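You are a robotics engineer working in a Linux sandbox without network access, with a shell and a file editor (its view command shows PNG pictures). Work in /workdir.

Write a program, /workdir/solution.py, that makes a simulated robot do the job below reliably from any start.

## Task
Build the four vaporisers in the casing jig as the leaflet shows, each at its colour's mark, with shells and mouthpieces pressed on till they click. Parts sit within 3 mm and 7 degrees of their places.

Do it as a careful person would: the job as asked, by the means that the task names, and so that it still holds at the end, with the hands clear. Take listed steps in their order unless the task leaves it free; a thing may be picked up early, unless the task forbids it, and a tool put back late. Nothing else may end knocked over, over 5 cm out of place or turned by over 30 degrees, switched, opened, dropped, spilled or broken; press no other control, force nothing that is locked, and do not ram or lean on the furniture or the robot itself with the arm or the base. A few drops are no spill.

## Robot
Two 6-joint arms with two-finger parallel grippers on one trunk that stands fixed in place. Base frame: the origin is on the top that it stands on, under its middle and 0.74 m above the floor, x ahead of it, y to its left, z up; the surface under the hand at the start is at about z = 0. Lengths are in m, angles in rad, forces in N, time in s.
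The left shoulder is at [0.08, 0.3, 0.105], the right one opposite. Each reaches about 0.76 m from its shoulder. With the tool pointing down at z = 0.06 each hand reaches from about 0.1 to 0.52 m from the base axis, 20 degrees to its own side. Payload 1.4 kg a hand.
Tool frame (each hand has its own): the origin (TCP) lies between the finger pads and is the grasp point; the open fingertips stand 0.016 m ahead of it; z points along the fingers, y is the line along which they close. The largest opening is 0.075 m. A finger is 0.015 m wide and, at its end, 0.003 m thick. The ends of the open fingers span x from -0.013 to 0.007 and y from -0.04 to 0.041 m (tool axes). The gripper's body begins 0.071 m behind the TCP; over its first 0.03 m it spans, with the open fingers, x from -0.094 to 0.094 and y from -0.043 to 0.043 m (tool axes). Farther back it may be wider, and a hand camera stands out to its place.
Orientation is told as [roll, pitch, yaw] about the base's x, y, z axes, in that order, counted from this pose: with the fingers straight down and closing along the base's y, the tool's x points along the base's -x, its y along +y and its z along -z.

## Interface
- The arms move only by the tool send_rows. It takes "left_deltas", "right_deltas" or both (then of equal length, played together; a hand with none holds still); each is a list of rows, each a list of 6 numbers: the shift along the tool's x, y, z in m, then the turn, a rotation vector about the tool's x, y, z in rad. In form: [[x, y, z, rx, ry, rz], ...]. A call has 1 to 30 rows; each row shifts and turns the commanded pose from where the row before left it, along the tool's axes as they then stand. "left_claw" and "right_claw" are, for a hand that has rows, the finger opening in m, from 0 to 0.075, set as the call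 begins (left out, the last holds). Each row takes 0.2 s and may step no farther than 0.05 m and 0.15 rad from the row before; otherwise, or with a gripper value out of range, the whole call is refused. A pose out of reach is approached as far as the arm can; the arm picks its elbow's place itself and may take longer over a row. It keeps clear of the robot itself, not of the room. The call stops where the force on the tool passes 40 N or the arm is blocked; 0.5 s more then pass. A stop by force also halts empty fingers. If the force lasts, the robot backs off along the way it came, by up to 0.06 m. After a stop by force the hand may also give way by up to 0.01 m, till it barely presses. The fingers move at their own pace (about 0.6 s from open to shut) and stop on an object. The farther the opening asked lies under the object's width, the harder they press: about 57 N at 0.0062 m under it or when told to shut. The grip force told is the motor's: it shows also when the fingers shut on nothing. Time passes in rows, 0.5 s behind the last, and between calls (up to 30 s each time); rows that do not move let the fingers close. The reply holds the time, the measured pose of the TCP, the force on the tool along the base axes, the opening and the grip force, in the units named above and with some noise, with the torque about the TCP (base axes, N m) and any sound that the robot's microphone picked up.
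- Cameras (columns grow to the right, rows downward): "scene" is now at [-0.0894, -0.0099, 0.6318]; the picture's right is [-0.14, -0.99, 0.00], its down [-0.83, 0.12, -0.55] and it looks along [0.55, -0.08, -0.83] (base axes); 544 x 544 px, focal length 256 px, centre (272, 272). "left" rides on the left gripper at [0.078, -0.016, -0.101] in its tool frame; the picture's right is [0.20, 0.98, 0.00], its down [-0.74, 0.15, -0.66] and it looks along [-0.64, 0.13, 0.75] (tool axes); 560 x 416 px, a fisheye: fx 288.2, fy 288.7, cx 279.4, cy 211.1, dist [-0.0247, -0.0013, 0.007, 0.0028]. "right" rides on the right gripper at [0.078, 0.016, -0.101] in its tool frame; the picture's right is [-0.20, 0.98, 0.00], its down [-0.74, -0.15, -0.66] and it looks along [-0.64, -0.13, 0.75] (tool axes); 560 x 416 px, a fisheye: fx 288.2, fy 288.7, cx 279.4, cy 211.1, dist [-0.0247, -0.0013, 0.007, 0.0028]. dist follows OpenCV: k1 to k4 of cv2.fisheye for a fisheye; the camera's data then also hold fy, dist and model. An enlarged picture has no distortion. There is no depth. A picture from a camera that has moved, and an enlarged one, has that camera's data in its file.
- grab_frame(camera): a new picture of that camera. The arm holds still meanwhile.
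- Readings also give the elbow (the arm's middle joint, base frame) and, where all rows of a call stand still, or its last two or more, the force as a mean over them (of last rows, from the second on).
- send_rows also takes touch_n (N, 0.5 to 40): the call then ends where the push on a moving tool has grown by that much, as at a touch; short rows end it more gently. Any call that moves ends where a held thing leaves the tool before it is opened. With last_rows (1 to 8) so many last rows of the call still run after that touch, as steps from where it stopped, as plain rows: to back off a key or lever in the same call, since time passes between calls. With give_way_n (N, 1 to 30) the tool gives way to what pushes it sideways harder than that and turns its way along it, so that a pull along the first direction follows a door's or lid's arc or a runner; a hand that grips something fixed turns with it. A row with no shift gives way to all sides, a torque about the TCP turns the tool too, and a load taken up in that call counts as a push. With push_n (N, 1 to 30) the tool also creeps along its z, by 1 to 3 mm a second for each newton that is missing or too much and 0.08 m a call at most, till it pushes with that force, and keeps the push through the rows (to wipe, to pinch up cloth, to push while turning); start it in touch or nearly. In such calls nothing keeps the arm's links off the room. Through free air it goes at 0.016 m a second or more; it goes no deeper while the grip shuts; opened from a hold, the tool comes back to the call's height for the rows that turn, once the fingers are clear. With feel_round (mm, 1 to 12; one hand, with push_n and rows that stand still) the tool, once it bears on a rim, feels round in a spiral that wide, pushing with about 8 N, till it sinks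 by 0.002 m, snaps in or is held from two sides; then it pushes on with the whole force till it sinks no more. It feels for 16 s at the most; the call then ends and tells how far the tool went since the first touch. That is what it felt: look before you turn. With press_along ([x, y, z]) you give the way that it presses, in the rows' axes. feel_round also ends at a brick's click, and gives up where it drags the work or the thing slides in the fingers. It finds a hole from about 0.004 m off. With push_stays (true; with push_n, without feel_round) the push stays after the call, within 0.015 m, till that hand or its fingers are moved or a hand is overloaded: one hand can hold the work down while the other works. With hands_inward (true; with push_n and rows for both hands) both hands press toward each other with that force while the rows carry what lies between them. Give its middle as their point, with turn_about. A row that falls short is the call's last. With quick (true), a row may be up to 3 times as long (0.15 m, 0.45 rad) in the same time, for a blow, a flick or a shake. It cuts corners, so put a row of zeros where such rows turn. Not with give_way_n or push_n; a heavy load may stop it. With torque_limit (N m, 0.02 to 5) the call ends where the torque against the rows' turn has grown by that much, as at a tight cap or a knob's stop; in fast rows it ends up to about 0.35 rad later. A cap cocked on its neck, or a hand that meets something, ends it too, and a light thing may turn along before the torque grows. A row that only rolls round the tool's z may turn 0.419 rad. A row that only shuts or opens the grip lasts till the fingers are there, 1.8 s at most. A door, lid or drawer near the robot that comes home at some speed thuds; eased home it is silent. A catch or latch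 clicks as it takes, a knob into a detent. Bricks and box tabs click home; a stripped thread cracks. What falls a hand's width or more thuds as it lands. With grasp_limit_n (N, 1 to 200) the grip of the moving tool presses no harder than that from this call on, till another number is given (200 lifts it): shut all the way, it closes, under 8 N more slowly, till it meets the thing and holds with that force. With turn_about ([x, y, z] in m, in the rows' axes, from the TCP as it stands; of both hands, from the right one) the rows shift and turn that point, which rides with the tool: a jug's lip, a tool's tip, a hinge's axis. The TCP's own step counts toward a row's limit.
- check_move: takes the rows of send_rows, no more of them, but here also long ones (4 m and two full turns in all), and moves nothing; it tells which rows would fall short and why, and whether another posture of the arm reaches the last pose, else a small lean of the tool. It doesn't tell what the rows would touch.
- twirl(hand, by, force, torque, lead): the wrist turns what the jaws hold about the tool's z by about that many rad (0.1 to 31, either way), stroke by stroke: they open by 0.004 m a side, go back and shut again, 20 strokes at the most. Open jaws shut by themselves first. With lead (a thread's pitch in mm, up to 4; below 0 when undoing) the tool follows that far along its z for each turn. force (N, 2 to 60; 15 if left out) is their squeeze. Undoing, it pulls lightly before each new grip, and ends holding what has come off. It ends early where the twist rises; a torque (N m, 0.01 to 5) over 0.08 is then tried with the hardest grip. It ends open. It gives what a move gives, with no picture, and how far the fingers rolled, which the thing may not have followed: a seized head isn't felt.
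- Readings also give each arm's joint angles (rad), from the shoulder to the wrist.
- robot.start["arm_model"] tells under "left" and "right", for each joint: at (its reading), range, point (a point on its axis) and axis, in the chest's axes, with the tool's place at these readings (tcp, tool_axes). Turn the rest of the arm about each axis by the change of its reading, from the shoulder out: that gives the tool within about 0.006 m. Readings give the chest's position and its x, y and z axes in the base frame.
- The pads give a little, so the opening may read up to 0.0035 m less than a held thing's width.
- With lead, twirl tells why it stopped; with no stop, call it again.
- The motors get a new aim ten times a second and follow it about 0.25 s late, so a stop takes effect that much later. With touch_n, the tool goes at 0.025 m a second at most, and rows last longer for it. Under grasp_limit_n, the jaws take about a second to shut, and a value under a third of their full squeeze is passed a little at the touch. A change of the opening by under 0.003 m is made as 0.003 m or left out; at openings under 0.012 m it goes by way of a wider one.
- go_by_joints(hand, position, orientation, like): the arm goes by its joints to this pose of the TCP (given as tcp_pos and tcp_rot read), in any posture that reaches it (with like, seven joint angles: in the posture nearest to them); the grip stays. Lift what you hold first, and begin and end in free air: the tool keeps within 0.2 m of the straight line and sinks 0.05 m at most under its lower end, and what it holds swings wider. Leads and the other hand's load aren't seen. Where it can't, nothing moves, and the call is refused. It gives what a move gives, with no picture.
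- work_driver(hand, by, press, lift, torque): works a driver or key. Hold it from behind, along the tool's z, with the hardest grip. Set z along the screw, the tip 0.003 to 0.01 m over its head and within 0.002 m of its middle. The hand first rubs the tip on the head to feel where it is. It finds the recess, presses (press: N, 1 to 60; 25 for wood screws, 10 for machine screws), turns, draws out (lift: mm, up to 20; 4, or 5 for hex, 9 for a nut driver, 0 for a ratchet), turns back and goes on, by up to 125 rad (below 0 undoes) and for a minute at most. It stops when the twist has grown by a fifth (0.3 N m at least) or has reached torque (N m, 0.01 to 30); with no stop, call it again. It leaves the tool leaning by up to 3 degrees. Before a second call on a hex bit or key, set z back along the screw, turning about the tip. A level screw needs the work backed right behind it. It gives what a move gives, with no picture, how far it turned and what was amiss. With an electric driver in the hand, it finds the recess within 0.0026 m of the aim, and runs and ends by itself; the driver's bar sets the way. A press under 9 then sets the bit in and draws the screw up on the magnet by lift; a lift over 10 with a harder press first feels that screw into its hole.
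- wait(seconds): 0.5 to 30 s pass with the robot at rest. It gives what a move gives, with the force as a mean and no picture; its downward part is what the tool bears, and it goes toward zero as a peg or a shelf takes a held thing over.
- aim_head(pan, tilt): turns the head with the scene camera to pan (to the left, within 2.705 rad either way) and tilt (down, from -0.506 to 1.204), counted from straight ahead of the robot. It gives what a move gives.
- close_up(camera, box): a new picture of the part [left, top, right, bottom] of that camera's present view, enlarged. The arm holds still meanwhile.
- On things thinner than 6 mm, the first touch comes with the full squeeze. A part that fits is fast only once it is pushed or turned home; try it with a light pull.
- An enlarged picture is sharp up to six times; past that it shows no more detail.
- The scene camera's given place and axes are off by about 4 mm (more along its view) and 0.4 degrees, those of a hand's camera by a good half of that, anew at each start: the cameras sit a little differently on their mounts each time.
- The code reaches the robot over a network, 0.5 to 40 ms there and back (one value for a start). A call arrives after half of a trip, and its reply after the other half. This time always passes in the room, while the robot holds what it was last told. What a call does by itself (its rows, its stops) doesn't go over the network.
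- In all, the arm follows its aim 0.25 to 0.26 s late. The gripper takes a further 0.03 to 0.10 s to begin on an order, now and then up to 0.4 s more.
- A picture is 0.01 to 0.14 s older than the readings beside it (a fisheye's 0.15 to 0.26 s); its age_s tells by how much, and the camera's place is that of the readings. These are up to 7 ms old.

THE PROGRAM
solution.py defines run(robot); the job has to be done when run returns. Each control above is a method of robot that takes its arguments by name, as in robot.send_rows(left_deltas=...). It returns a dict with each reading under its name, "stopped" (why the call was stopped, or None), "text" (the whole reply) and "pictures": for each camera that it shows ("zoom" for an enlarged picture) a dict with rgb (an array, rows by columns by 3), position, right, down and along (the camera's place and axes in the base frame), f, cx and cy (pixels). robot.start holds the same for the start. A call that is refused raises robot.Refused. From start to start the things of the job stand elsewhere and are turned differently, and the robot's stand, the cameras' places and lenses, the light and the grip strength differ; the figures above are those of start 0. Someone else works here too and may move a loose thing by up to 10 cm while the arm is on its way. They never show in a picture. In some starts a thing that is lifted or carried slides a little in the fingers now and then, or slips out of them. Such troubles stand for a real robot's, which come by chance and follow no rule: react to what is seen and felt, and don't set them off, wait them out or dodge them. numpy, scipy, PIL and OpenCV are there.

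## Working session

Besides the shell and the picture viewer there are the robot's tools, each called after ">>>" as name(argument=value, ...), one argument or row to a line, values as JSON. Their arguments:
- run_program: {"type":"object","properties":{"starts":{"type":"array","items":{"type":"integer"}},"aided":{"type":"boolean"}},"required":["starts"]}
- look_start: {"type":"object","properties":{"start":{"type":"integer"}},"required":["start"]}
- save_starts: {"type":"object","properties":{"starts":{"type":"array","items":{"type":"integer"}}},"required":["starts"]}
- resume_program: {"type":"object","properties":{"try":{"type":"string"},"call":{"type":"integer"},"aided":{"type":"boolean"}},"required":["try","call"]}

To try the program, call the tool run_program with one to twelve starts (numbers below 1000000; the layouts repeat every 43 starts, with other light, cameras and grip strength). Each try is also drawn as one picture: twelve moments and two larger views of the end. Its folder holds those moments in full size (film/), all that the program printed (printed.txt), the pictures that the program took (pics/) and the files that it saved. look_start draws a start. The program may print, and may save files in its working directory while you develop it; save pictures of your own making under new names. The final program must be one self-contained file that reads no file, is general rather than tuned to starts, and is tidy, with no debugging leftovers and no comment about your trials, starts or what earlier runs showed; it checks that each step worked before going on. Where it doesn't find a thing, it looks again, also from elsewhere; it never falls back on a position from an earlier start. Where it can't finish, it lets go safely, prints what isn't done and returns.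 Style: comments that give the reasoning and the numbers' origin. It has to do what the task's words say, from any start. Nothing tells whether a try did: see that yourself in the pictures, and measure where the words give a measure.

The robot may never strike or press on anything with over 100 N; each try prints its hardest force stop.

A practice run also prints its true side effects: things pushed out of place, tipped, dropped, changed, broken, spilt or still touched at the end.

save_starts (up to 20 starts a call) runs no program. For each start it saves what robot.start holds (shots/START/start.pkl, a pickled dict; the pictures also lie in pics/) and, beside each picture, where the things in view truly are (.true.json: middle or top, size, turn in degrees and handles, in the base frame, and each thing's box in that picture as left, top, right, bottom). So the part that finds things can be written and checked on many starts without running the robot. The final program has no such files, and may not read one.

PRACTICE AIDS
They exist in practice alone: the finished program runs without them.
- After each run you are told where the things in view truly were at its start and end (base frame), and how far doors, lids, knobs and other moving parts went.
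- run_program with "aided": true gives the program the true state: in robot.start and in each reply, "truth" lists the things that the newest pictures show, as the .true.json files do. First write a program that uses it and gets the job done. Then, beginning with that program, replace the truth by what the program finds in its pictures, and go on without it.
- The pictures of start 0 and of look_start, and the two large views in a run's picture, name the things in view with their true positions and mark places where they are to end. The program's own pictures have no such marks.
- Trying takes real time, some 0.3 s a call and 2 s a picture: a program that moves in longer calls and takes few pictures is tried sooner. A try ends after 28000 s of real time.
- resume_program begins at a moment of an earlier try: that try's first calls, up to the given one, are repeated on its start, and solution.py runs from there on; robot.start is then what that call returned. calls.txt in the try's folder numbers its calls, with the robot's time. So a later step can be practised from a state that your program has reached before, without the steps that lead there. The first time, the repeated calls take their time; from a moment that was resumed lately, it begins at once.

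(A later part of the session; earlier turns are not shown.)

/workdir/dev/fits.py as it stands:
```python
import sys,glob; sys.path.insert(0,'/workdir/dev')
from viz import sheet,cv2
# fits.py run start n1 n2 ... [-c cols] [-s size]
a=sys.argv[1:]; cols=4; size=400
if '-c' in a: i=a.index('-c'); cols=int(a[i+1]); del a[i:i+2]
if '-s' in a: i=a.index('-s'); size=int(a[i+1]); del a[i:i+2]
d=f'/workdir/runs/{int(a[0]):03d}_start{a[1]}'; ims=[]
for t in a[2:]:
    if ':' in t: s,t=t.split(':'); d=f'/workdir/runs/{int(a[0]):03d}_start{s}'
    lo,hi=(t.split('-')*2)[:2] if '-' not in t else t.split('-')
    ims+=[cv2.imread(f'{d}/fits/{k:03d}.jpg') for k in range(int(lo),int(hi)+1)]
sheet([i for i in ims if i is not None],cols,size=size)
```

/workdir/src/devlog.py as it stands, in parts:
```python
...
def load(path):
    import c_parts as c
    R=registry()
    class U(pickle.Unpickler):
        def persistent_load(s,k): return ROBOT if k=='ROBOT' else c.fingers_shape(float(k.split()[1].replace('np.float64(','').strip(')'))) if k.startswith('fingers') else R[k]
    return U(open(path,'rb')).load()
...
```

```bash
cd /workdir
for s in 0 2 10 11; do echo "== $s"; grep -E "MOVE|REPLAN|TROUBLE|peck|lowered|built \(|versus|doubt|scene;|askew|   ! " runs/016_start$s/dev.txt | cut -c1-170 | sed -E 's/\[\(.*//' ; done | head -230
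```

```text
== 0
   7   61    #3 scene; missing ['purple end cap']
  94  165    #18 scene; missing []
  94  166 MOVE yellow end cap left cost -0.2 width 24 height 8 lean 0 final
 117  197    peck 0 (-0.0 0.3 7.2)mm (0.1 -0.1 0.1)deg [ 0.6 -0.1 -0.3]
 122  204    lowered True lip 5.9 (-0.5 -0.5 0.3)mm (-0.1 0.1 -0.0)deg [ 0.4 -0.6  3.9]
 125  209    built (0.6 0.1 -0.4)mm (-0.2 0.1 -0.5)deg mark 0.00 
 130  222    #24 scene; missing []
 130  231 MOVE core right cost 0.0 width 18 height 57 lean 12 final
 157  265    peck 0 (-1.1 -0.2 15.8)mm (0.0 0.1 -0.1)deg [0.1 2.  0.6]
 166  278    lowered True lip 14.4 (0.9 -1.7 -0.5)mm (0.0 0.1 -0.2)deg [ 1.7 -0.7  5.6]
 170  283    built (0.7 -0.4 0.4)mm (0.2 -0.1 -0.6)deg mark 0.22 
 175  294    #30 scene; missing []
 175  295 MOVE yellow shell left cost 0.8 width 24 height 36 lean 12 final
 198  322    peck 0 (0.2 -0.1 65.3)mm (-0.0 -0.1 -0.2)deg [ 1.  -2.1  1. ]
 201  327    lowered False lip 63.5 (0.1 0.5 58.4)mm (-0.2 0.2 -0.3)deg [0.7 0.2 0.4]
 206  334    peck 0 (0.2 0.2 9.2)mm (-0.2 0.0 -0.2)deg [ 1.5 -3.1 -0.4]
 211  340    lowered True lip 7.4 (-0.4 -0.0 0.3)mm (-0.2 0.1 -0.1)deg [ 1.7 -1.4  5.2]
 215  344    ! heard: snap
 219  348    built (-0.4 0.1 -0.9)mm (0.0 0.5 0.3)deg mark 0.00 
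 226  359    #37 scene; missing []
 226  365 MOVE top seal right cost 1.5 width 10 height 10 lean 6 final
 246  384 REPLAN top seal right cost 3.4 width 10 height 0 lean 12 via tilt 0 at [100. 100.]
 260  404 MOVE top seal right cost 1.5 width 10 height 10 lean 12 final
 282  425    peck 0 (0.4 -0.4 12.8)mm (-0.1 -0.2 0.0)deg [-0.3 -0.4 -0.7]
 284  426    lowered True lip 9.7 (1.4 -0.3 11.6)mm (-0.2 -0.4 -0.0)deg [0.4 0.3 5.4]
 289  433    peck 1 (-0.3 -0.3 12.1)mm (0.1 0.1 -0.1)deg [-0.9 -1.   2.8]
 290  434    lowered True lip 9.7 (-0.3 -0.5 11.4)mm (-0.1 -0.0 -0.2)deg [ 0.2  0.2 10.7]
 292  439    peck 2 (1.3 0.0 11.7)mm (0.1 0.3 0.1)deg [1.6 0.8 6. ]
 294  440    lowered True lip 9.7 (1.1 -0.6 11.3)mm (0.1 0.2 0.1)deg [-0.1  1.   7.6]
 297  444    peck 3 (-1.0 -0.2 11.8)mm (0.1 -0.2 -0.2)deg [-1.  -0.9 -0.3]
 301  449    lowered False lip 9.7 (-1.2 1.2 3.3)mm (0.1 -0.0 -0.0)deg [-0.4  0.7  0.5]
 302  452    versus in [248.4 -29.9  88.9] tilt 0.2 true [0.252, -0.029, 0.087] 2
 305  456    built (-0.1 -0.3 1.5)mm (-0.7 0.3 0.3)deg mark 0.00 
 309  465    #51 scene; missing []
 309  469 MOVE yellow mouthpiece right cost 3.8 width 38 height 9 lean 60 via tilt 24 at [ 340. -403.]
 336  492 MOVE yellow mouthpiece right cost 0.1 width 10 height 26 lean 12 final
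 354  510    peck 0 (-0.5 -0.2 6.4)mm (-0.0 0.2 0.0)deg [-0.4 -1.8 -0.9]
 359  514    lowered True lip 5.0 (1.4 -0.8 -2.6)mm (-0.1 0.3 -0.1)deg [0.9 2.  5.8]
 367  523    ! heard: snap
 371  527    built (-0.9 -0.0 -0.8)mm (0.1 0.0 -0.1)deg mark 0.00 
 376  536    #61 scene; missing []
== 2
   7   62    #3 scene; missing []
  82  156 MOVE blue end cap left cost 0.5 width 24 height 8 lean 0 final
 108  190    peck 0 (-0.2 -0.3 7.8)mm (-0.1 0.0 0.0)deg [-0.2  0.2 -0.4]
 114  198    lowered True lip 5.9 (-1.0 0.2 -0.6)mm (-0.2 0.3 -0.1)deg [ 1.2 -3.1  7.4]
 117  204    built (-0.0 0.4 -0.5)mm (0.0 0.2 0.5)deg mark 0.00 
 122  216    #23 scene; missing []
 122  225 MOVE core left cost 0.0 width 18 height 57 lean 12 final
 146  255    peck 0 (0.1 0.1 16.7)mm (-0.0 -0.1 0.3)deg [ 1.5 -2.2  0.5]
 155  268    lowered True lip 14.4 (-0.2 -1.0 -0.3)mm (-0.0 -0.2 0.3)deg [ 0.4 -0.1  8.4]
 159  274    built (-0.7 -2.4 0.7)mm (-2.2 2.2 0.8)deg mark 0.19 
 164  285    doubt blue end cap 0.57 72 (-1.2 -0.4 -0.6)mm (-1.0 -0.4 0.3)deg
 164  285    #29 scene; missing []
 164  287 MOVE blue shell left cost 2.9 width 38 height 60 lean 54 via tilt 0 at [130. 130.]
 190  317 MOVE blue shell right cost 0.5 width 24 height 48 lean 12 final
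 214  342    peck 0 (-0.4 -0.1 65.5)mm (-0.1 -0.0 0.1)deg [ 0.9  1.8 -0.3]
 217  346    lowered True lip 63.5 (-1.8 0.7 59.8)mm (0.2 0.6 -0.0)deg [0.9 0.8 4.5]
 219  348    ! stopped in row 5 (right hand): the force on the tool changed by as much as was asked; the commanded pose now lies on the row's line, as far along as the to
 223  352 TROUBLE the blue shell does not go home
 223  353 REPLAN blue shell right cost 2.0 width 24 height 0 lean 12 via tilt 0 at [130. 130.]
 240  376    doubt core 0.27 89 (1.5 0.5 0.8)mm (2.6 -0.9 0.4)deg
 247  381    built (0.1 -0.3 0.2)mm (-2.3 1.2 -0.3)deg mark -0.93 
 248  383    built (-2.2 -3.1 0.0)mm (-1.6 3.0 1.4)deg mark -0.77 
 248  383    built (0.5 -0.6 -0.5)mm (0.3 0.0 0.6)deg mark 0.00 
 248  386    #43 scene; missing []
 248  394 MOVE core left cost 0.0 width 18 height 57 lean 12 final
 275  414    peck 0 (0.4 0.0 16.5)mm (0.2 -0.1 -0.2)deg [-1.8  1.  -0.2]
 284  422    lowered True lip 14.4 (0.0 -0.1 -0.1)mm (0.1 -0.1 -0.1)deg [0.4 0.5 4.2]
 287  426    built (-0.5 0.2 1.1)mm (-0.0 0.6 0.9)deg mark 0.16 
 292  434    doubt blue end cap 0.54 70 (-0.5 0.3 -0.8)mm (1.4 -0.4 -0.3)deg
 292  435    #49 scene; missing []
 292  436 MOVE blue shell left cost 0.7 width 24 height 48 lean 12 final
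 316  461    peck 0 (-0.2 0.3 65.2)mm (0.2 -0.2 0.1)deg [ 1.3 -0.5  0.7]
 319  465    lowered False lip 63.5 (0.6 -0.6 57.8)mm (0.1 -0.1 0.1)deg [-0.4  0.8 -0.8]
 323  470    peck 0 (-0.5 -0.4 9.2)mm (0.0 0.3 -0.1)deg [0.4 0.1 0.1]
 329  476    lowered True lip 7.4 (0.3 0.3 -0.7)mm (0.2 -0.2 -0.2)deg [-0.6 -0.1  4.7]
 332  480    ! heard: snap
 336  484    built (-0.1 0.1 -1.0)mm (-0.1 0.5 0.0)deg mark 0.00 []
 342  494    #56 scene; missing []
 342  502 MOVE top seal right cost 1.5 width 10 height 10 lean 12 final
 367  522    peck 0 (0.1 -0.3 11.7)mm (-0.0 -0.0 0.2)deg [-1.3 -1.5 -0.7]
 371  525    lowered False lip 9.7 (-0.2 0.4 3.0)mm (-0.0 -0.0 0.2)deg [1.4 1.6 2.2]
 372  527    versus in [309.1  11.5  88.3] tilt 0.0 true [0.304, 0.009, 0.087] 3
 374  531    built (-0.3 0.2 0.3)mm (-0.1 0.4 -0.9)deg mark 0.00 
 379  540    #63 scene; missing []
 379  544 MOVE blue mouthpiece right cost 3.6 width 38 height 9 lean 60 via tilt 24 at [ 199. -136.]
 407  565 MOVE blue mouthpiece right cost 0.1 width 10 height 26 lean 12 final
 424  581    peck 0 (-0.4 -0.4 6.5)mm (-0.2 0.3 -0.6)deg [1.6 1.4 0.7]
 428  584    lowered True lip 5.0 (-0.7 -0.5 -0.3)mm (-0.3 0.3 -0.5)deg [2.1 0.8 5. ]
 434  592    ! heard: snap
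 438  597    built (-0.5 0.2 -0.7)mm (-0.3 0.1 -1.0)deg mark 0.00 []
 443  606    #73 scene; missing []
== 10
   7   63    #3 scene; missing []
  90  163 MOVE purple end cap left cost -0.2 width 24 height 8 lean 6 final
 115  195    peck 0 (0.2 -0.0 7.2)mm (0.0 0.1 -0.0)deg [ 0.4  0.4 -1.2]
 120  203    lowered True lip 5.9 (0.8 0.2 1.5)mm (0.1 -0.5 0.0)deg [-0.9  1.8  4.1]
 124  208    built (-1.8 -1.1 1.5)mm (-0.8 -0.2 0.2)deg mark 0.00 
 129  220    #23 scene; missing []
 129  231 MOVE core right cost 0.0 width 18 height 57 lean 12 final
 157  265    peck 0 (0.3 0.5 16.0)mm (0.6 -0.3 -0.1)deg [1.6 1.1 0.1]
 158  267    lowered True lip 14.4 (-0.4 0.0 14.9)mm (0.6 0.2 -0.1)deg [0.4 0.1 5.3]
 161  273    peck 1 (-0.3 0.5 16.1)mm (0.0 0.3 0.0)deg [-1.4 -1.1 -0.4]
 162  274    lowered True lip 14.4 (-1.0 0.6 14.8)mm (0.2 0.4 0.1)deg [0.9 1.  5.3]
 167  282    peck 2 (-0.6 0.1 16.4)mm (0.0 -0.1 0.1)deg [-0.1  0.3 -0.3]
 175  294    lowered True lip 14.4 (0.9 -0.5 0.6)mm (0.1 -0.5 0.4)deg [2.3 0.8 9.3]
 179  298    built (1.0 0.8 0.3)mm (0.4 0.3 0.4)deg mark 0.22 
 184  307    #31 scene; missing []
 184  310 MOVE purple shell left cost 6.0 width 38 height 66 lean 78 via tilt 90 at [415. 362.]
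 206  334 MOVE purple shell left cost 2.6 width 38 height 60 lean 54 via tilt 0 at [ 190. -110.]
 224  356 REPLAN purple shell left cost 2.0 width 38 height 0 lean 30 via tilt 0 at [ 190. -110.]
 238  371    #41 scene; missing []
 238  375 MOVE purple shell left cost 5.4 width 38 height 60 lean 96 via tilt 90 at [222. -92.]
 255  390    ! stopped in row 1 (left hand): the held thing left the tool; the commanded pose is now the measured one
 255  390 TROUBLE the purple shell slipped out of the left hand
 260  400    #46 scene; missing []
 260  402 MOVE purple shell right cost 2.6 width 38 height 60 lean 60 via tilt 0 at [ 175. -170.]
 282  420    ! right hand out of reach, approached as far as the arm can: row 20 (row 20: the arm would meet the robot's body; short by 0.004 m and 0.017 rad)
 282  420 TROUBLE the right arm stopped on its way: out of reach
 282  422 REPLAN purple shell right cost 1.9 width 38 height 0 lean 60 via tilt 0 at [ 175. -170.]
 284  423    ! right hand out of reach, approached as far as the arm can: row 1 (row 1: the arm would meet the robot's body; short by 0.013 m and 0.07 rad)
 284  423 TROUBLE the right arm stopped on its way: out of reach
 284  425 REPLAN purple shell right cost 1.9 width 38 height 0 lean 60 via tilt 0 at [ 175. -170.]
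 286  426    ! right hand out of reach, approached as far as the arm can: row 1 (row 1: the arm would meet the robot's body; short by 0.012 m and 0.07 rad)
 286  426 TROUBLE the right arm stopped on its way: out of reach
 286  428 REPLAN purple shell right cost 1.9 width 38 height 0 lean 60 via tilt 0 at [ 175. -170.]
 289  430    ! right hand out of reach, approached as far as the arm can: row 1 (row 1: the arm would meet the robot's body; short by 0.012 m and 0.07 rad)
 289  430 TROUBLE the right arm stopped on its way: out of reach
 290  431    ! right hand out of reach, approached as far as the arm can: row 3 (row 3: the arm would meet the robot's body; short by 0.004 m and 0.0 rad)
 300  443    doubt purple end cap 0.48 42 (-0.7 -0.6 1.4)mm (2.2 2.0 -0.1)deg
 300  444    #49 scene; missing []
 300  445 MOVE purple shell right cost 0.3 width 24 height 60 lean 12 final
 320  466    peck 0 (0.1 -0.4 66.1)mm (0.0 -0.2 -0.2)deg [-0.6 -0.6 -0.4]
 324  469    lowered True lip 63.5 (0.6 -0.3 59.2)mm (0.0 -0.3 -0.1)deg [1.3 1.5 4.1]
 329  476    peck 0 (0.1 -0.1 9.2)mm (-0.0 0.1 0.1)deg [0.5 0.2 0.3]
 335  482    lowered True lip 7.4 (0.2 0.2 -0.6)mm (0.0 0.2 0.1)deg [0.7 0.6 3.8]
 338  485    ! heard: snap
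 342  489    built (1.4 1.3 -1.5)mm (-0.1 -0.7 -0.0)deg mark 0.00 []
 347  496    #56 scene; missing []
 347  502 MOVE top seal right cost 1.4 width 10 height 10 lean 6 final
 371  521    ! right hand out of reach, approached as far as the arm can: row 4 (row 4: joint 4 at its end (1 is at the shoulder); short by 0.003 m and 0.07 rad)
 372  522    ! right hand out of reach, approached as far as the arm can: row 1 (row 1: joint 4 at its end (1 is at the shoulder); short by 0.003 m and 0.087 rad)
 372  523    ! right hand out of reach, approached as far as the arm can: row 1 (row 1: joint 4 at its end (1 is at the shoulder); short by 0.004 m and 0.087 rad)
 373  523    ! right hand out of reach, approached as far as the arm can: row 1 (row 1: joint 4 at its end (1 is at the shoulder); short by 0.004 m and 0.07 rad)
 373  523    peck 0 (-8.3 -2.1 -3.4)mm (0.3 19.2 1.2)deg [-0.5 -1.6 -0.4]
 378  527    lowered True lip 9.7 (-4.0 -2.5 -11.0)mm (0.1 18.0 1.3)deg [1.1 2.6 6. ]
 379  529    versus in [301.4 -55.2  74.8] tilt 17.3 true [0.306, -0.058, 0.098] 19
 381  531    ! right hand out of reach, approached as far as the arm can: row 2 (row 2: joint 4 at its end (1 is at the shoulder); short by 0.01 m and 0.0 rad)
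 381  532    built (1.4 0.8 -0.0)mm (0.2 0.1 -2.2)deg mark 0.00 
 386  540    #63 scene; missing []
 386  541 MOVE purple mouthpiece right cost 0.1 width 10 height 26 lean 12 final
 406  557    peck 0 (0.6 -0.0 6.9)mm (0.1 -0.5 -0.4)deg [0.5 1.1 0.8]
 411  562    lowered True lip 5.0 (0.5 0.2 -1.2)mm (0.2 -0.1 -0.4)deg [-0.4  1.6  7.9]
 414  566    ! heard: snap
 418  570    built (1.0 0.7 -1.4)mm (-0.2 0.2 -0.8)deg mark 0.00 []
 423  577    #69 scene; missing []
== 11
   7   62    #3 scene; missing []
  88  160 MOVE red end cap left cost -0.2 width 24 height 8 lean 0 final
  98  171    #19 scene; missing ['red end cap']
  98  172 found red end cap [168. 126.  -5.] tilt 5 askew
  98  172    #20 scene; missing []
  98  175 MOVE red end cap left cost 1.8 width 20 height 14 lean 6 final
 106  183 MOVE red end cap left cost -0.2 width 24 height 8 lean 0 final
 124  209    peck 0 (-0.4 -0.1 8.0)mm (0.2 0.1 -0.3)deg [ 0.5 -0.4  0.3]
 129  216    lowered True lip 5.9 (2.0 0.1 1.3)mm (0.3 -0.4 -0.3)deg [ 1.5 -0.7  5.8]
 132  222    built (-1.4 -0.5 1.0)mm (-0.0 -0.4 1.2)deg mark 0.00 
 132  222 TROUBLE the red end cap is not seen in its place
 142  240    built (0.3 0.0 -0.4)mm (-0.1 0.3 0.8)deg mark 0.00 
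 142  240    #29 scene; missing []
 142  244 MOVE core left cost 0.0 width 18 height 57 lean 12 final
 164  273    peck 0 (0.1 0.0 16.2)mm (0.0 -0.1 -0.2)deg [-1.   0.  -0.3]
 173  286    lowered True lip 14.4 (-0.6 -0.8 -0.4)mm (0.1 -0.2 -0.2)deg [ 0.6 -0.6  8.7]
 176  290    built (-0.3 0.3 0.1)mm (0.5 -0.4 -0.2)deg mark 0.22 
 181  300    #35 scene; missing []
 181  303 MOVE red shell left cost 3.2 width 38 height 66 lean 54 via tilt 0 at [415. 235.]
 195  317 REPLAN red shell left cost 2.0 width 38 height 0 lean 31 via tilt 0 at [385. 190.]
 214  341    #40 scene; missing []
 214  346 MOVE red shell right cost 3.2 width 38 height 60 lean 54 via tilt 0 at [310.  40.]
 247  381 MOVE red shell left cost 0.5 width 24 height 60 lean 12 final
 272  404    peck 0 (-0.1 0.6 66.3)mm (0.1 -0.1 0.1)deg [-0.7 -0.2 -0.9]
 276  408    lowered False lip 63.5 (-0.6 -1.7 58.2)mm (-0.0 0.1 0.0)deg [ 0.5 -0.4  0.6]
 282  415    peck 0 (-0.3 -0.3 9.1)mm (-0.1 -0.1 0.1)deg [ 0.  -0.3  0. ]
 287  420    lowered True lip 7.4 (-0.1 -0.9 -0.1)mm (-0.3 0.2 0.1)deg [ 0.4 -0.6  5.2]
 291  423    ! heard: snap
 294  427    built (-0.3 -0.2 -1.1)mm (0.0 0.6 0.1)deg mark 0.00 
 299  436    #52 scene; missing []
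 299  440 MOVE top seal left cost 1.5 width 10 height 10 lean 12 final
 325  467    peck 0 (0.6 -0.2 12.0)mm (-0.1 -0.0 -0.0)deg [-0.1  1.2  0.1]
 328  470    lowered False lip 9.7 (-0.5 -0.2 6.6)mm (-0.2 0.2 0.1)deg [ 1.  -0.5  0.7]
 328  472    versus in [250.4  79.4  91.6] tilt 0.4 true [0.254, 0.081, 0.09] 3
 331  476    built (0.3 -0.5 0.5)mm (0.1 -0.4 -0.3)deg mark 0.00 
 336  485    #59 scene; missing []
 336  489 MOVE red mouthpiece right cost 7.5 width 38 height 9 lean 120 via tilt 111 at [ 132. -462.]
 367  522 MOVE red mouthpiece right cost 4.3 width 38 height 9 lean 72 via tilt 24 at [379. 186.]
 397  547 MOVE red mouthpiece left cost 0.2 width 10 height 26 lean 12 final
 416  563    peck 0 (0.4 -0.0 7.5)mm (-0.0 -0.1 -0.1)deg [-0.3 -0.5  0.1]
 421  568    lowered True lip 5.0 (0.4 -0.7 -0.5)mm (-0.2 0.1 0.0)deg [-0.5 -0.3  6.6]
 424  571    ! heard: snap
 428  575    built (0.6 -0.2 -1.2)mm (-0.0 -0.3 0.0)deg mark 0.00 
 432  583    #73 scene; missing []
```

```bash
cd /workdir && echo A; awk '$1>=226 && $1<=305' runs/016_start0/dev.txt | grep -E "in hand|tight|#|width|closing|base|sharp" | cut -c1-150 | head -44; echo B; awk '$1>=140 && $1<=250' runs/016_start2/dev.txt | grep -vE "CK|jig |rack|leaflet|lid " | cut -c1-130 | awk '$1<160 || $1>205' | head -70
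```

```text
A
 226  359    #37 scene; missing []
 226  365 MOVE top seal right cost 1.5 width 10 height 10 lean 6 final
 237  370    #38 top seal sup 0.90 n 194
 237  370    sharp 0.86 surprise 0.5 (-0.2 -0.7 0.3)mm (-0.3 0.0 0.2)deg
 240  373    closing (-0.3 0.2 -1.1)mm (-0.3 -0.1 0.2)deg [0.  0.6 0. ]
 242  374    width 5.9 of 9.6 32.9 [-0.06  0.11  0.23]
 243  376    in hand (0.5 -0.6 0.2)mm (1.9 0.6 -0.4)deg step (0.5 -0.6 0.2)mm (1.9 0.6 -0.4)deg
 243  376    #39 held sup 0.77 n 119
 246  380    tight 0.64 0.49 loose 0.74 0.57
 246  380    in hand (0.0 0.0 0.0)mm (0.0 0.0 0.0)deg step (6.6 2.2 -7.8)mm (-2.2 5.5 2.0)deg
 246  380    base (-0.0 0.2 -0.2)mm (-0.5 0.1 -1.3)deg
 246  380    #40 aim sup 0.99 n 421 sup 0.74 n 139 sup 0.77 n 274
 246  384 REPLAN top seal right cost 3.4 width 10 height 0 lean 12 via tilt 0 at [100. 100.]
 253  391    tight 0.74 0.57 loose 0.76 0.59
 253  391    in hand (0.1 0.1 -0.6)mm (-0.1 -1.1 -0.3)deg step (0.1 0.1 -0.6)mm (-0.1 -1.1 -0.3)deg
 253  391    #41 held sup 0.74 n 140
 260  398    #42 top seal sup 0.91 n 183
 260  398    sharp 0.85 surprise 2.7 (6.3 -0.3 0.7)mm (-0.2 -0.3 1.1)deg
 260  404 MOVE top seal right cost 1.5 width 10 height 10 lean 12 final
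 267  409    #43 top seal sup 0.92 n 189
 267  409    sharp 0.88 surprise 0.3 (0.3 -0.0 0.1)mm (0.0 -0.1 -0.0)deg
 270  410    closing (0.1 -0.0 -0.4)mm (-0.0 0.3 0.2)deg [-0.1  3.1 -0.2]
 272  411    width 5.9 of 9.6 21.9 [0.03 0.22 0.28]
 274  414    in hand (0.8 0.5 0.3)mm (-1.2 1.3 -0.1)deg step (0.8 0.5 0.3)mm (-1.2 1.3 -0.1)deg
 274  414    #44 held sup 0.78 n 132
 278  419    in hand (1.0 0.0 0.3)mm (0.7 1.7 0.2)deg step (0.2 -0.5 -0.1)mm (2.0 0.5 0.3)deg
 278  419    base (-0.0 0.2 -0.7)mm (-0.8 0.2 -0.9)deg
 278  419    #45 aim sup 1.00 n 423 sup 0.83 n 131 sup 0.76 n 278
 279  421    in hand (1.7 0.5 -0.7)mm (-0.8 2.3 -0.5)deg step (0.8 0.5 -0.9)mm (-1.5 0.6 -0.7)deg
 279  421    base (-0.1 0.1 0.0)mm (-0.5 0.3 -1.2)deg
 279  421    #46 aim sup 1.00 n 379 sup 0.80 n 135 sup 0.58 n 278
 285  429    in hand (1.6 0.6 -0.8)mm (-0.9 0.9 -0.5)deg step (-0.1 0.0 -0.1)mm (-0.1 -1.4 0.0)deg
 285  429    base (-0.1 0.3 -0.3)mm (-0.6 0.1 -0.9)deg
 285  429    #47 aim sup 1.00 n 415 sup 0.77 n 135 sup 0.70 n 279
 291  438    in hand (1.2 0.7 -0.0)mm (-1.5 2.1 0.1)deg step (-0.4 0.1 0.7)mm (-0.6 1.2 0.6)deg
 291  438    base (-0.3 0.5 -0.2)mm (-0.7 -0.0 -1.2)deg
 291  438    #48 aim sup 0.99 n 416 sup 0.82 n 134 sup 0.69 n 279
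 302  452    #49 in 
 305  456    #50 built sup 1.00 n 371 sup 0.73 n 171
B
 140  243    in hand (0.6 0.7 0.2)mm (-0.8 0.2 0.4)deg step (0.6 0.7 0.2)mm (-0.8 0.2 0.4)deg
 140  243    #25 held sup 0.76 n 227
 140  243    carry 10 rows, top 152
 143  249    in hand (0.7 0.6 0.2)mm (-0.5 0.4 1.0)deg step (0.0 -0.1 0.0)mm (0.3 0.2 0.5)deg
 143  249    base (-0.2 0.1 -0.1)mm (0.1 -0.0 0.0)deg
 143  249    #26 aim sup 0.99 n 382 sup 0.80 n 229 sup 0.89 n 153
 144  253    tight 0.68 0.53 loose 0.68 0.56
 144  253    in hand (0.6 0.6 0.2)mm (-0.6 0.3 0.4)deg step (-0.0 0.0 -0.0)mm (-0.1 -0.0 -0.5)deg
 144  253    base (-0.1 0.0 -0.2)mm (0.0 0.0 0.2)deg
 144  253    #27 aim sup 0.99 n 368 sup 0.68 n 230 sup 0.88 n 136
 146  255    peck 0 (0.1 0.1 16.7)mm (-0.0 -0.1 0.3)deg [ 1.5 -2.2  0.5]
 147  256       sink 3.0 (-0.2 0.3 -2.6)mm (-0.1 0.0 0.3)deg [ 2.5 -1.9  0.3]
 148  257       sink 4.5 (-0.5 0.6 -4.2)mm (-0.1 0.0 0.3)deg [ 1.2 -0.2  1. ]
 149  259       sink 6.0 (-0.6 0.7 -5.6)mm (-0.1 0.0 0.3)deg [ 0.2 -1.4  0. ]
 150  260       sink 8.0 (-0.8 0.3 -7.5)mm (-0.1 0.0 0.2)deg [-2.   1.7 -0.2]
 151  261       sink 10.0 (-0.4 -0.1 -9.0)mm (-0.2 -0.1 0.3)deg [-0.3  0.2  0.3]
 152  263       sink 12.0 (-0.7 0.0 -10.5)mm (-0.2 -0.1 0.3)deg [ 0.4 -0.9  0. ]
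 152  264       sink 14.0 (-0.7 -0.6 -12.3)mm (-0.2 0.0 0.2)deg [-0.1  0.2 -0.4]
 153  265       sink 16.0 (-0.7 0.2 -15.3)mm (-0.2 0.0 0.3)deg [0.4 0.  0.5]
 154  267       sink 18.0 (-1.0 0.2 -16.5)mm (-0.2 0.0 0.2)deg [-1.4  1.   1.3]
 155  268       sink 20.0 (-1.0 0.4 -16.7)mm (-0.2 0.0 0.3)deg [ 0.4 -0.1  8.4]
 155  268    lowered True lip 14.4 (-0.2 -1.0 -0.3)mm (-0.0 -0.2 0.3)deg [ 0.4 -0.1  8.4]
 159  274    #28 built sup 0.99 n 407 sup 0.57 n 230
 159  274    built (-0.7 -2.4 0.7)mm (-2.2 2.2 0.8)deg mark 0.19 [('padded core', [0.303, 0.009, 0.049], 0, -89.0), ('padded core'
 206  331    in hand (-0.1 -1.2 -0.5)mm (1.1 0.1 2.7)deg step (-0.1 -1.2 -0.5)mm (1.1 0.1 2.7)deg
 206  331    #35 held sup 0.89 n 285
 206  331    carry 9 rows, top 200
 209  336    in hand (-0.1 -0.6 -0.0)mm (0.4 0.3 0.2)deg step (-0.0 0.5 0.5)mm (-0.7 0.3 -2.5)deg
 209  336    base (-0.2 0.2 0.3)mm (-0.2 -0.3 -1.0)deg
 209  336    base (-0.5 -0.2 -0.4)mm (-0.0 -0.0 -0.3)deg
 209  336    #36 aim sup 0.97 n 340 sup 0.80 n 241 sup 0.69 n 145 sup 0.80 n 104
 211  340    in hand (-0.2 -1.1 -0.0)mm (0.9 0.2 1.6)deg step (-0.1 -0.5 -0.0)mm (0.5 -0.1 1.4)deg
 211  340    base (-0.2 0.3 0.2)mm (-0.1 0.1 -1.2)deg
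 211  340    base (-0.4 -0.3 -0.5)mm (-0.0 0.0 0.1)deg
 211  340    #37 aim sup 0.97 n 330 sup 0.91 n 254 sup 0.73 n 95 sup 0.84 n 112
 214  342    peck 0 (-0.4 -0.1 65.5)mm (-0.1 -0.0 0.1)deg [ 0.9  1.8 -0.3]
 215  343       sink 3.0 (-0.2 -0.4 -2.7)mm (-0.2 0.0 -0.0)deg [1.5 3.2 0.8]
 216  344       sink 4.5 (-0.4 -0.6 -4.3)mm (-0.0 0.0 -0.0)deg [0.7 1.2 1.4]
 216  345       sink 6.0 (0.8 1.2 -5.1)mm (0.5 -0.1 0.0)deg [0.8 2.4 3.4]
 217  346       sink 7.5 (0.5 1.2 -5.7)mm (0.6 -0.2 -0.0)deg [0.9 0.8 4.5]
 217  346    lowered True lip 63.5 (-1.8 0.7 59.8)mm (0.2 0.6 -0.0)deg [0.9 0.8 4.5]
 219  348    ! stopped in row 5 (right hand): the force on the tool changed by as much as was asked; the commanded pose now lies o
 223  352 TROUBLE the blue shell does not go home
 223  353 REPLAN blue shell right cost 2.0 width 24 height 0 lean 12 via tilt 0 at [130. 130.]
 223  354    carry 8 rows, top 174
 227  359    in hand (-0.0 -0.6 -0.6)mm (0.4 0.0 -0.2)deg step (0.2 0.5 -0.5)mm (-0.5 -0.2 -1.8)deg
 227  359    #38 held sup 0.96 n 240
 229  361       sink 2.0 (-0.4 0.2 -1.1)mm (-0.0 -0.0 0.0)deg [-0.3  0.2  0.3]
 230  362       sink 3.5 (-0.5 -0.7 -3.1)mm (-0.2 -0.0 0.0)deg [-0.3  0.7  0.2]
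 231  363       sink 5.0 (-0.1 -1.0 -3.3)mm (-0.1 0.1 -0.0)deg [1.1 1.3 4.7]
 234  367    #39 blue shell sup 0.93 n 298
 234  367    sharp 0.72 surprise 0.7 (-0.7 0.1 -0.5)mm (-0.1 0.2 -0.1)deg
 240  376    doubt core 0.27 89 (1.5 0.5 0.8)mm (2.6 -0.9 0.4)deg
 247  381    #40 built sup 0.93 n 486 sup 0.42 n 172
 247  381    built (0.1 -0.3 0.2)mm (-2.3 1.2 -0.3)deg mark -0.93 [('padded core', [0.337, 0.045, 0.016], 82, 24.0), ('padded core
 248  383    #41 built sup 0.94 n 482 sup 0.32 n 194
 248  383    built (-2.2 -3.1 0.0)mm (-1.6 3.0 1.4)deg mark -0.77 [('padded core', [0.337, 0.045, 0.016], 82, 24.0), ('padded core
 248  383    #42 built sup 0.94 n 482 sup 0.81 n 210
 248  383    built (0.5 -0.6 -0.5)mm (0.3 0.0 0.6)deg mark 0.00 [('blue end cap', [0.303, 0.009, 0.015], 0, 91.0)]
 248  386 found core [343.  48.  16.] tilt 81 
 248  386    #43 scene; missing []
 248  394 MOVE core left cost 0.0 width 18 height 57 lean 12 final
```

```bash
cd /workdir && grep -E "#[0-9]+ (aim|built|held)" runs/016_start11/dev.txt | head -5; awk '$1>=358 && $1<=382' runs/016_start10/dev.txt | grep -E "in hand|tight|#|width" | cut -c1-150; python3 - <<'E'
import pickle
for s,lo,hi in ((0,241,254),(0,271,302),(10,360,380),(11,310,330)):
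    f=open(f'/workdir/runs/016_start{s}/replies.pkl','rb'); out=[]
    while True:
        try: c,h,aim,r=pickle.load(f)
        except EOFError: break
        if lo<=r['clock']<=hi: out.append('%.1f/%.0f'%(r[h+'_gripper_width']*1e3,r[h+'_grasp_force']))
    print(s,' '.join(out))
E
python3 dev/fits.py 16 2 28 36 37 0:39-40 0:46 0:50 11:26 -c 4 -s 420
```

```text
 118  197    #24 held sup 0.95 n 193
 122  204    #25 aim sup 0.95 n 283 sup 0.86 n 192
 123  208    #26 aim sup 0.91 n 263 sup 0.88 n 192
 132  222    #27 built sup 0.95 n 390 sup 0.49 n 222
 142  240    #28 built sup 0.99 n 397 sup 0.92 n 203
 362  510    width 6.8 of 9.6 13.8 [ 0.   -0.05  0.16]
 363  512    in hand (-0.0 0.0 -1.0)mm (0.1 1.3 -0.0)deg step (-0.0 0.0 -1.0)mm (0.1 1.3 -0.0)deg
 363  512    #58 held sup 0.94 n 132
 367  517    in hand (0.5 0.2 -0.2)mm (0.1 1.8 -0.3)deg step (0.5 0.2 0.8)mm (-0.0 0.5 -0.3)deg
 367  517    #59 aim sup 0.99 n 366 sup 0.87 n 135 sup 0.90 n 276
 369  520    tight 0.53 0.34 loose 0.70 0.48
 369  520    in hand (0.0 0.0 0.0)mm (0.0 0.0 0.0)deg step (-15.0 3.1 20.8)mm (-0.5 -37.0 -1.8)deg
 369  520    #60 aim sup 0.99 n 355 sup 0.70 n 25 sup 0.81 n 274
 379  529    #61 in 
 381  532    #62 built sup 0.96 n 327 sup 0.77 n 135
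0 5.9/33 6.6/12 6.6/13 6.6/13
0 5.9/22 5.9/22 5.9/23 5.9/22 5.9/22 5.9/22 5.9/23 5.9/22 5.9/23 5.9/22 5.9/22 5.9/22 5.9/22 5.9/22 5.9/22 5.9/22 5.9/22 5.9/23 5.9/22 5.9/22 5.9/23 5.9/22 5.9/23 5.9/22 5.9/22 5.9/22 5.9/22 5.9/22 5.9/22
10 6.8/14 6.8/14 6.8/14 6.8/14 6.8/14 6.8/14 6.8/14 6.8/14 6.5/14 6.5/14 6.5/13 6.5/14 6.5/13 6.8/14 23.6/0
11 23.8/0 23.8/0 23.8/0 5.6/31 6.6/14 6.6/13 6.6/13 6.6/12 6.6/13 6.6/12 6.6/13 6.6/12 6.6/12 6.6/13 6.6/12 23.8/0
```

View /tmp/m.png

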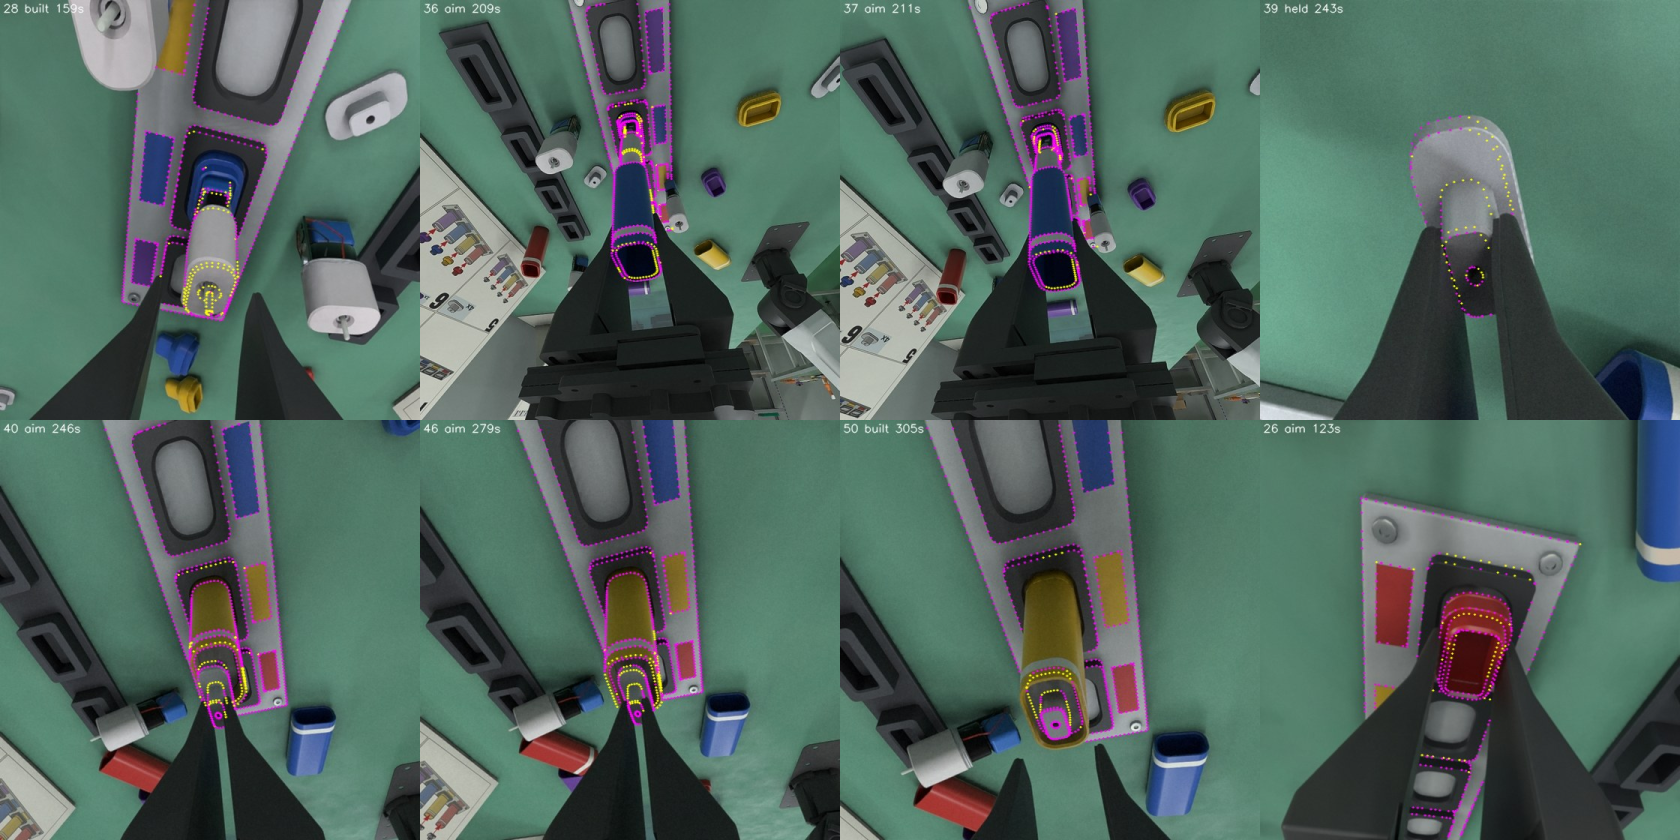

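```bash
cd /workdir; wc -l src/*.py; cat dev/cfg.py; cat solution.py
```

```text
   110 src/a_geom.py
   103 src/b_shape.py
   176 src/c_parts.py
   260 src/d_view.py
   109 src/devlog.py
   263 src/e_find.py
   338 src/f_arm.py
   415 src/g_plan.py
   302 src/h_bench.py
   355 src/i_hands.py
   165 src/j_job.py
  2596 total
LIMIT=1000; NESTS={0:[1],2:[2],10:[3],11:[0]}; VERSUS=('top seal',); TRUST_SEAL=1
import sys; sys.path[:0]=['/workdir/src','/workdir/dev']
import traceback, devlog as dev, j_job
def run(robot):
    robot=dev.begin(robot)
    try:
        if dev.CFG.get('RESUME'): __import__(dev.CFG['EXPERIMENT']).run(*dev.resume())
        elif dev.CFG.get('EXPERIMENT'): __import__(dev.CFG['EXPERIMENT']).run(robot)
        else: j_job.run(robot)
    except dev.OverTime: dev.say('OVER TIME'); print('over time')
    except Exception: dev.say(traceback.format_exc()); print(traceback.format_exc()[-600:])
```

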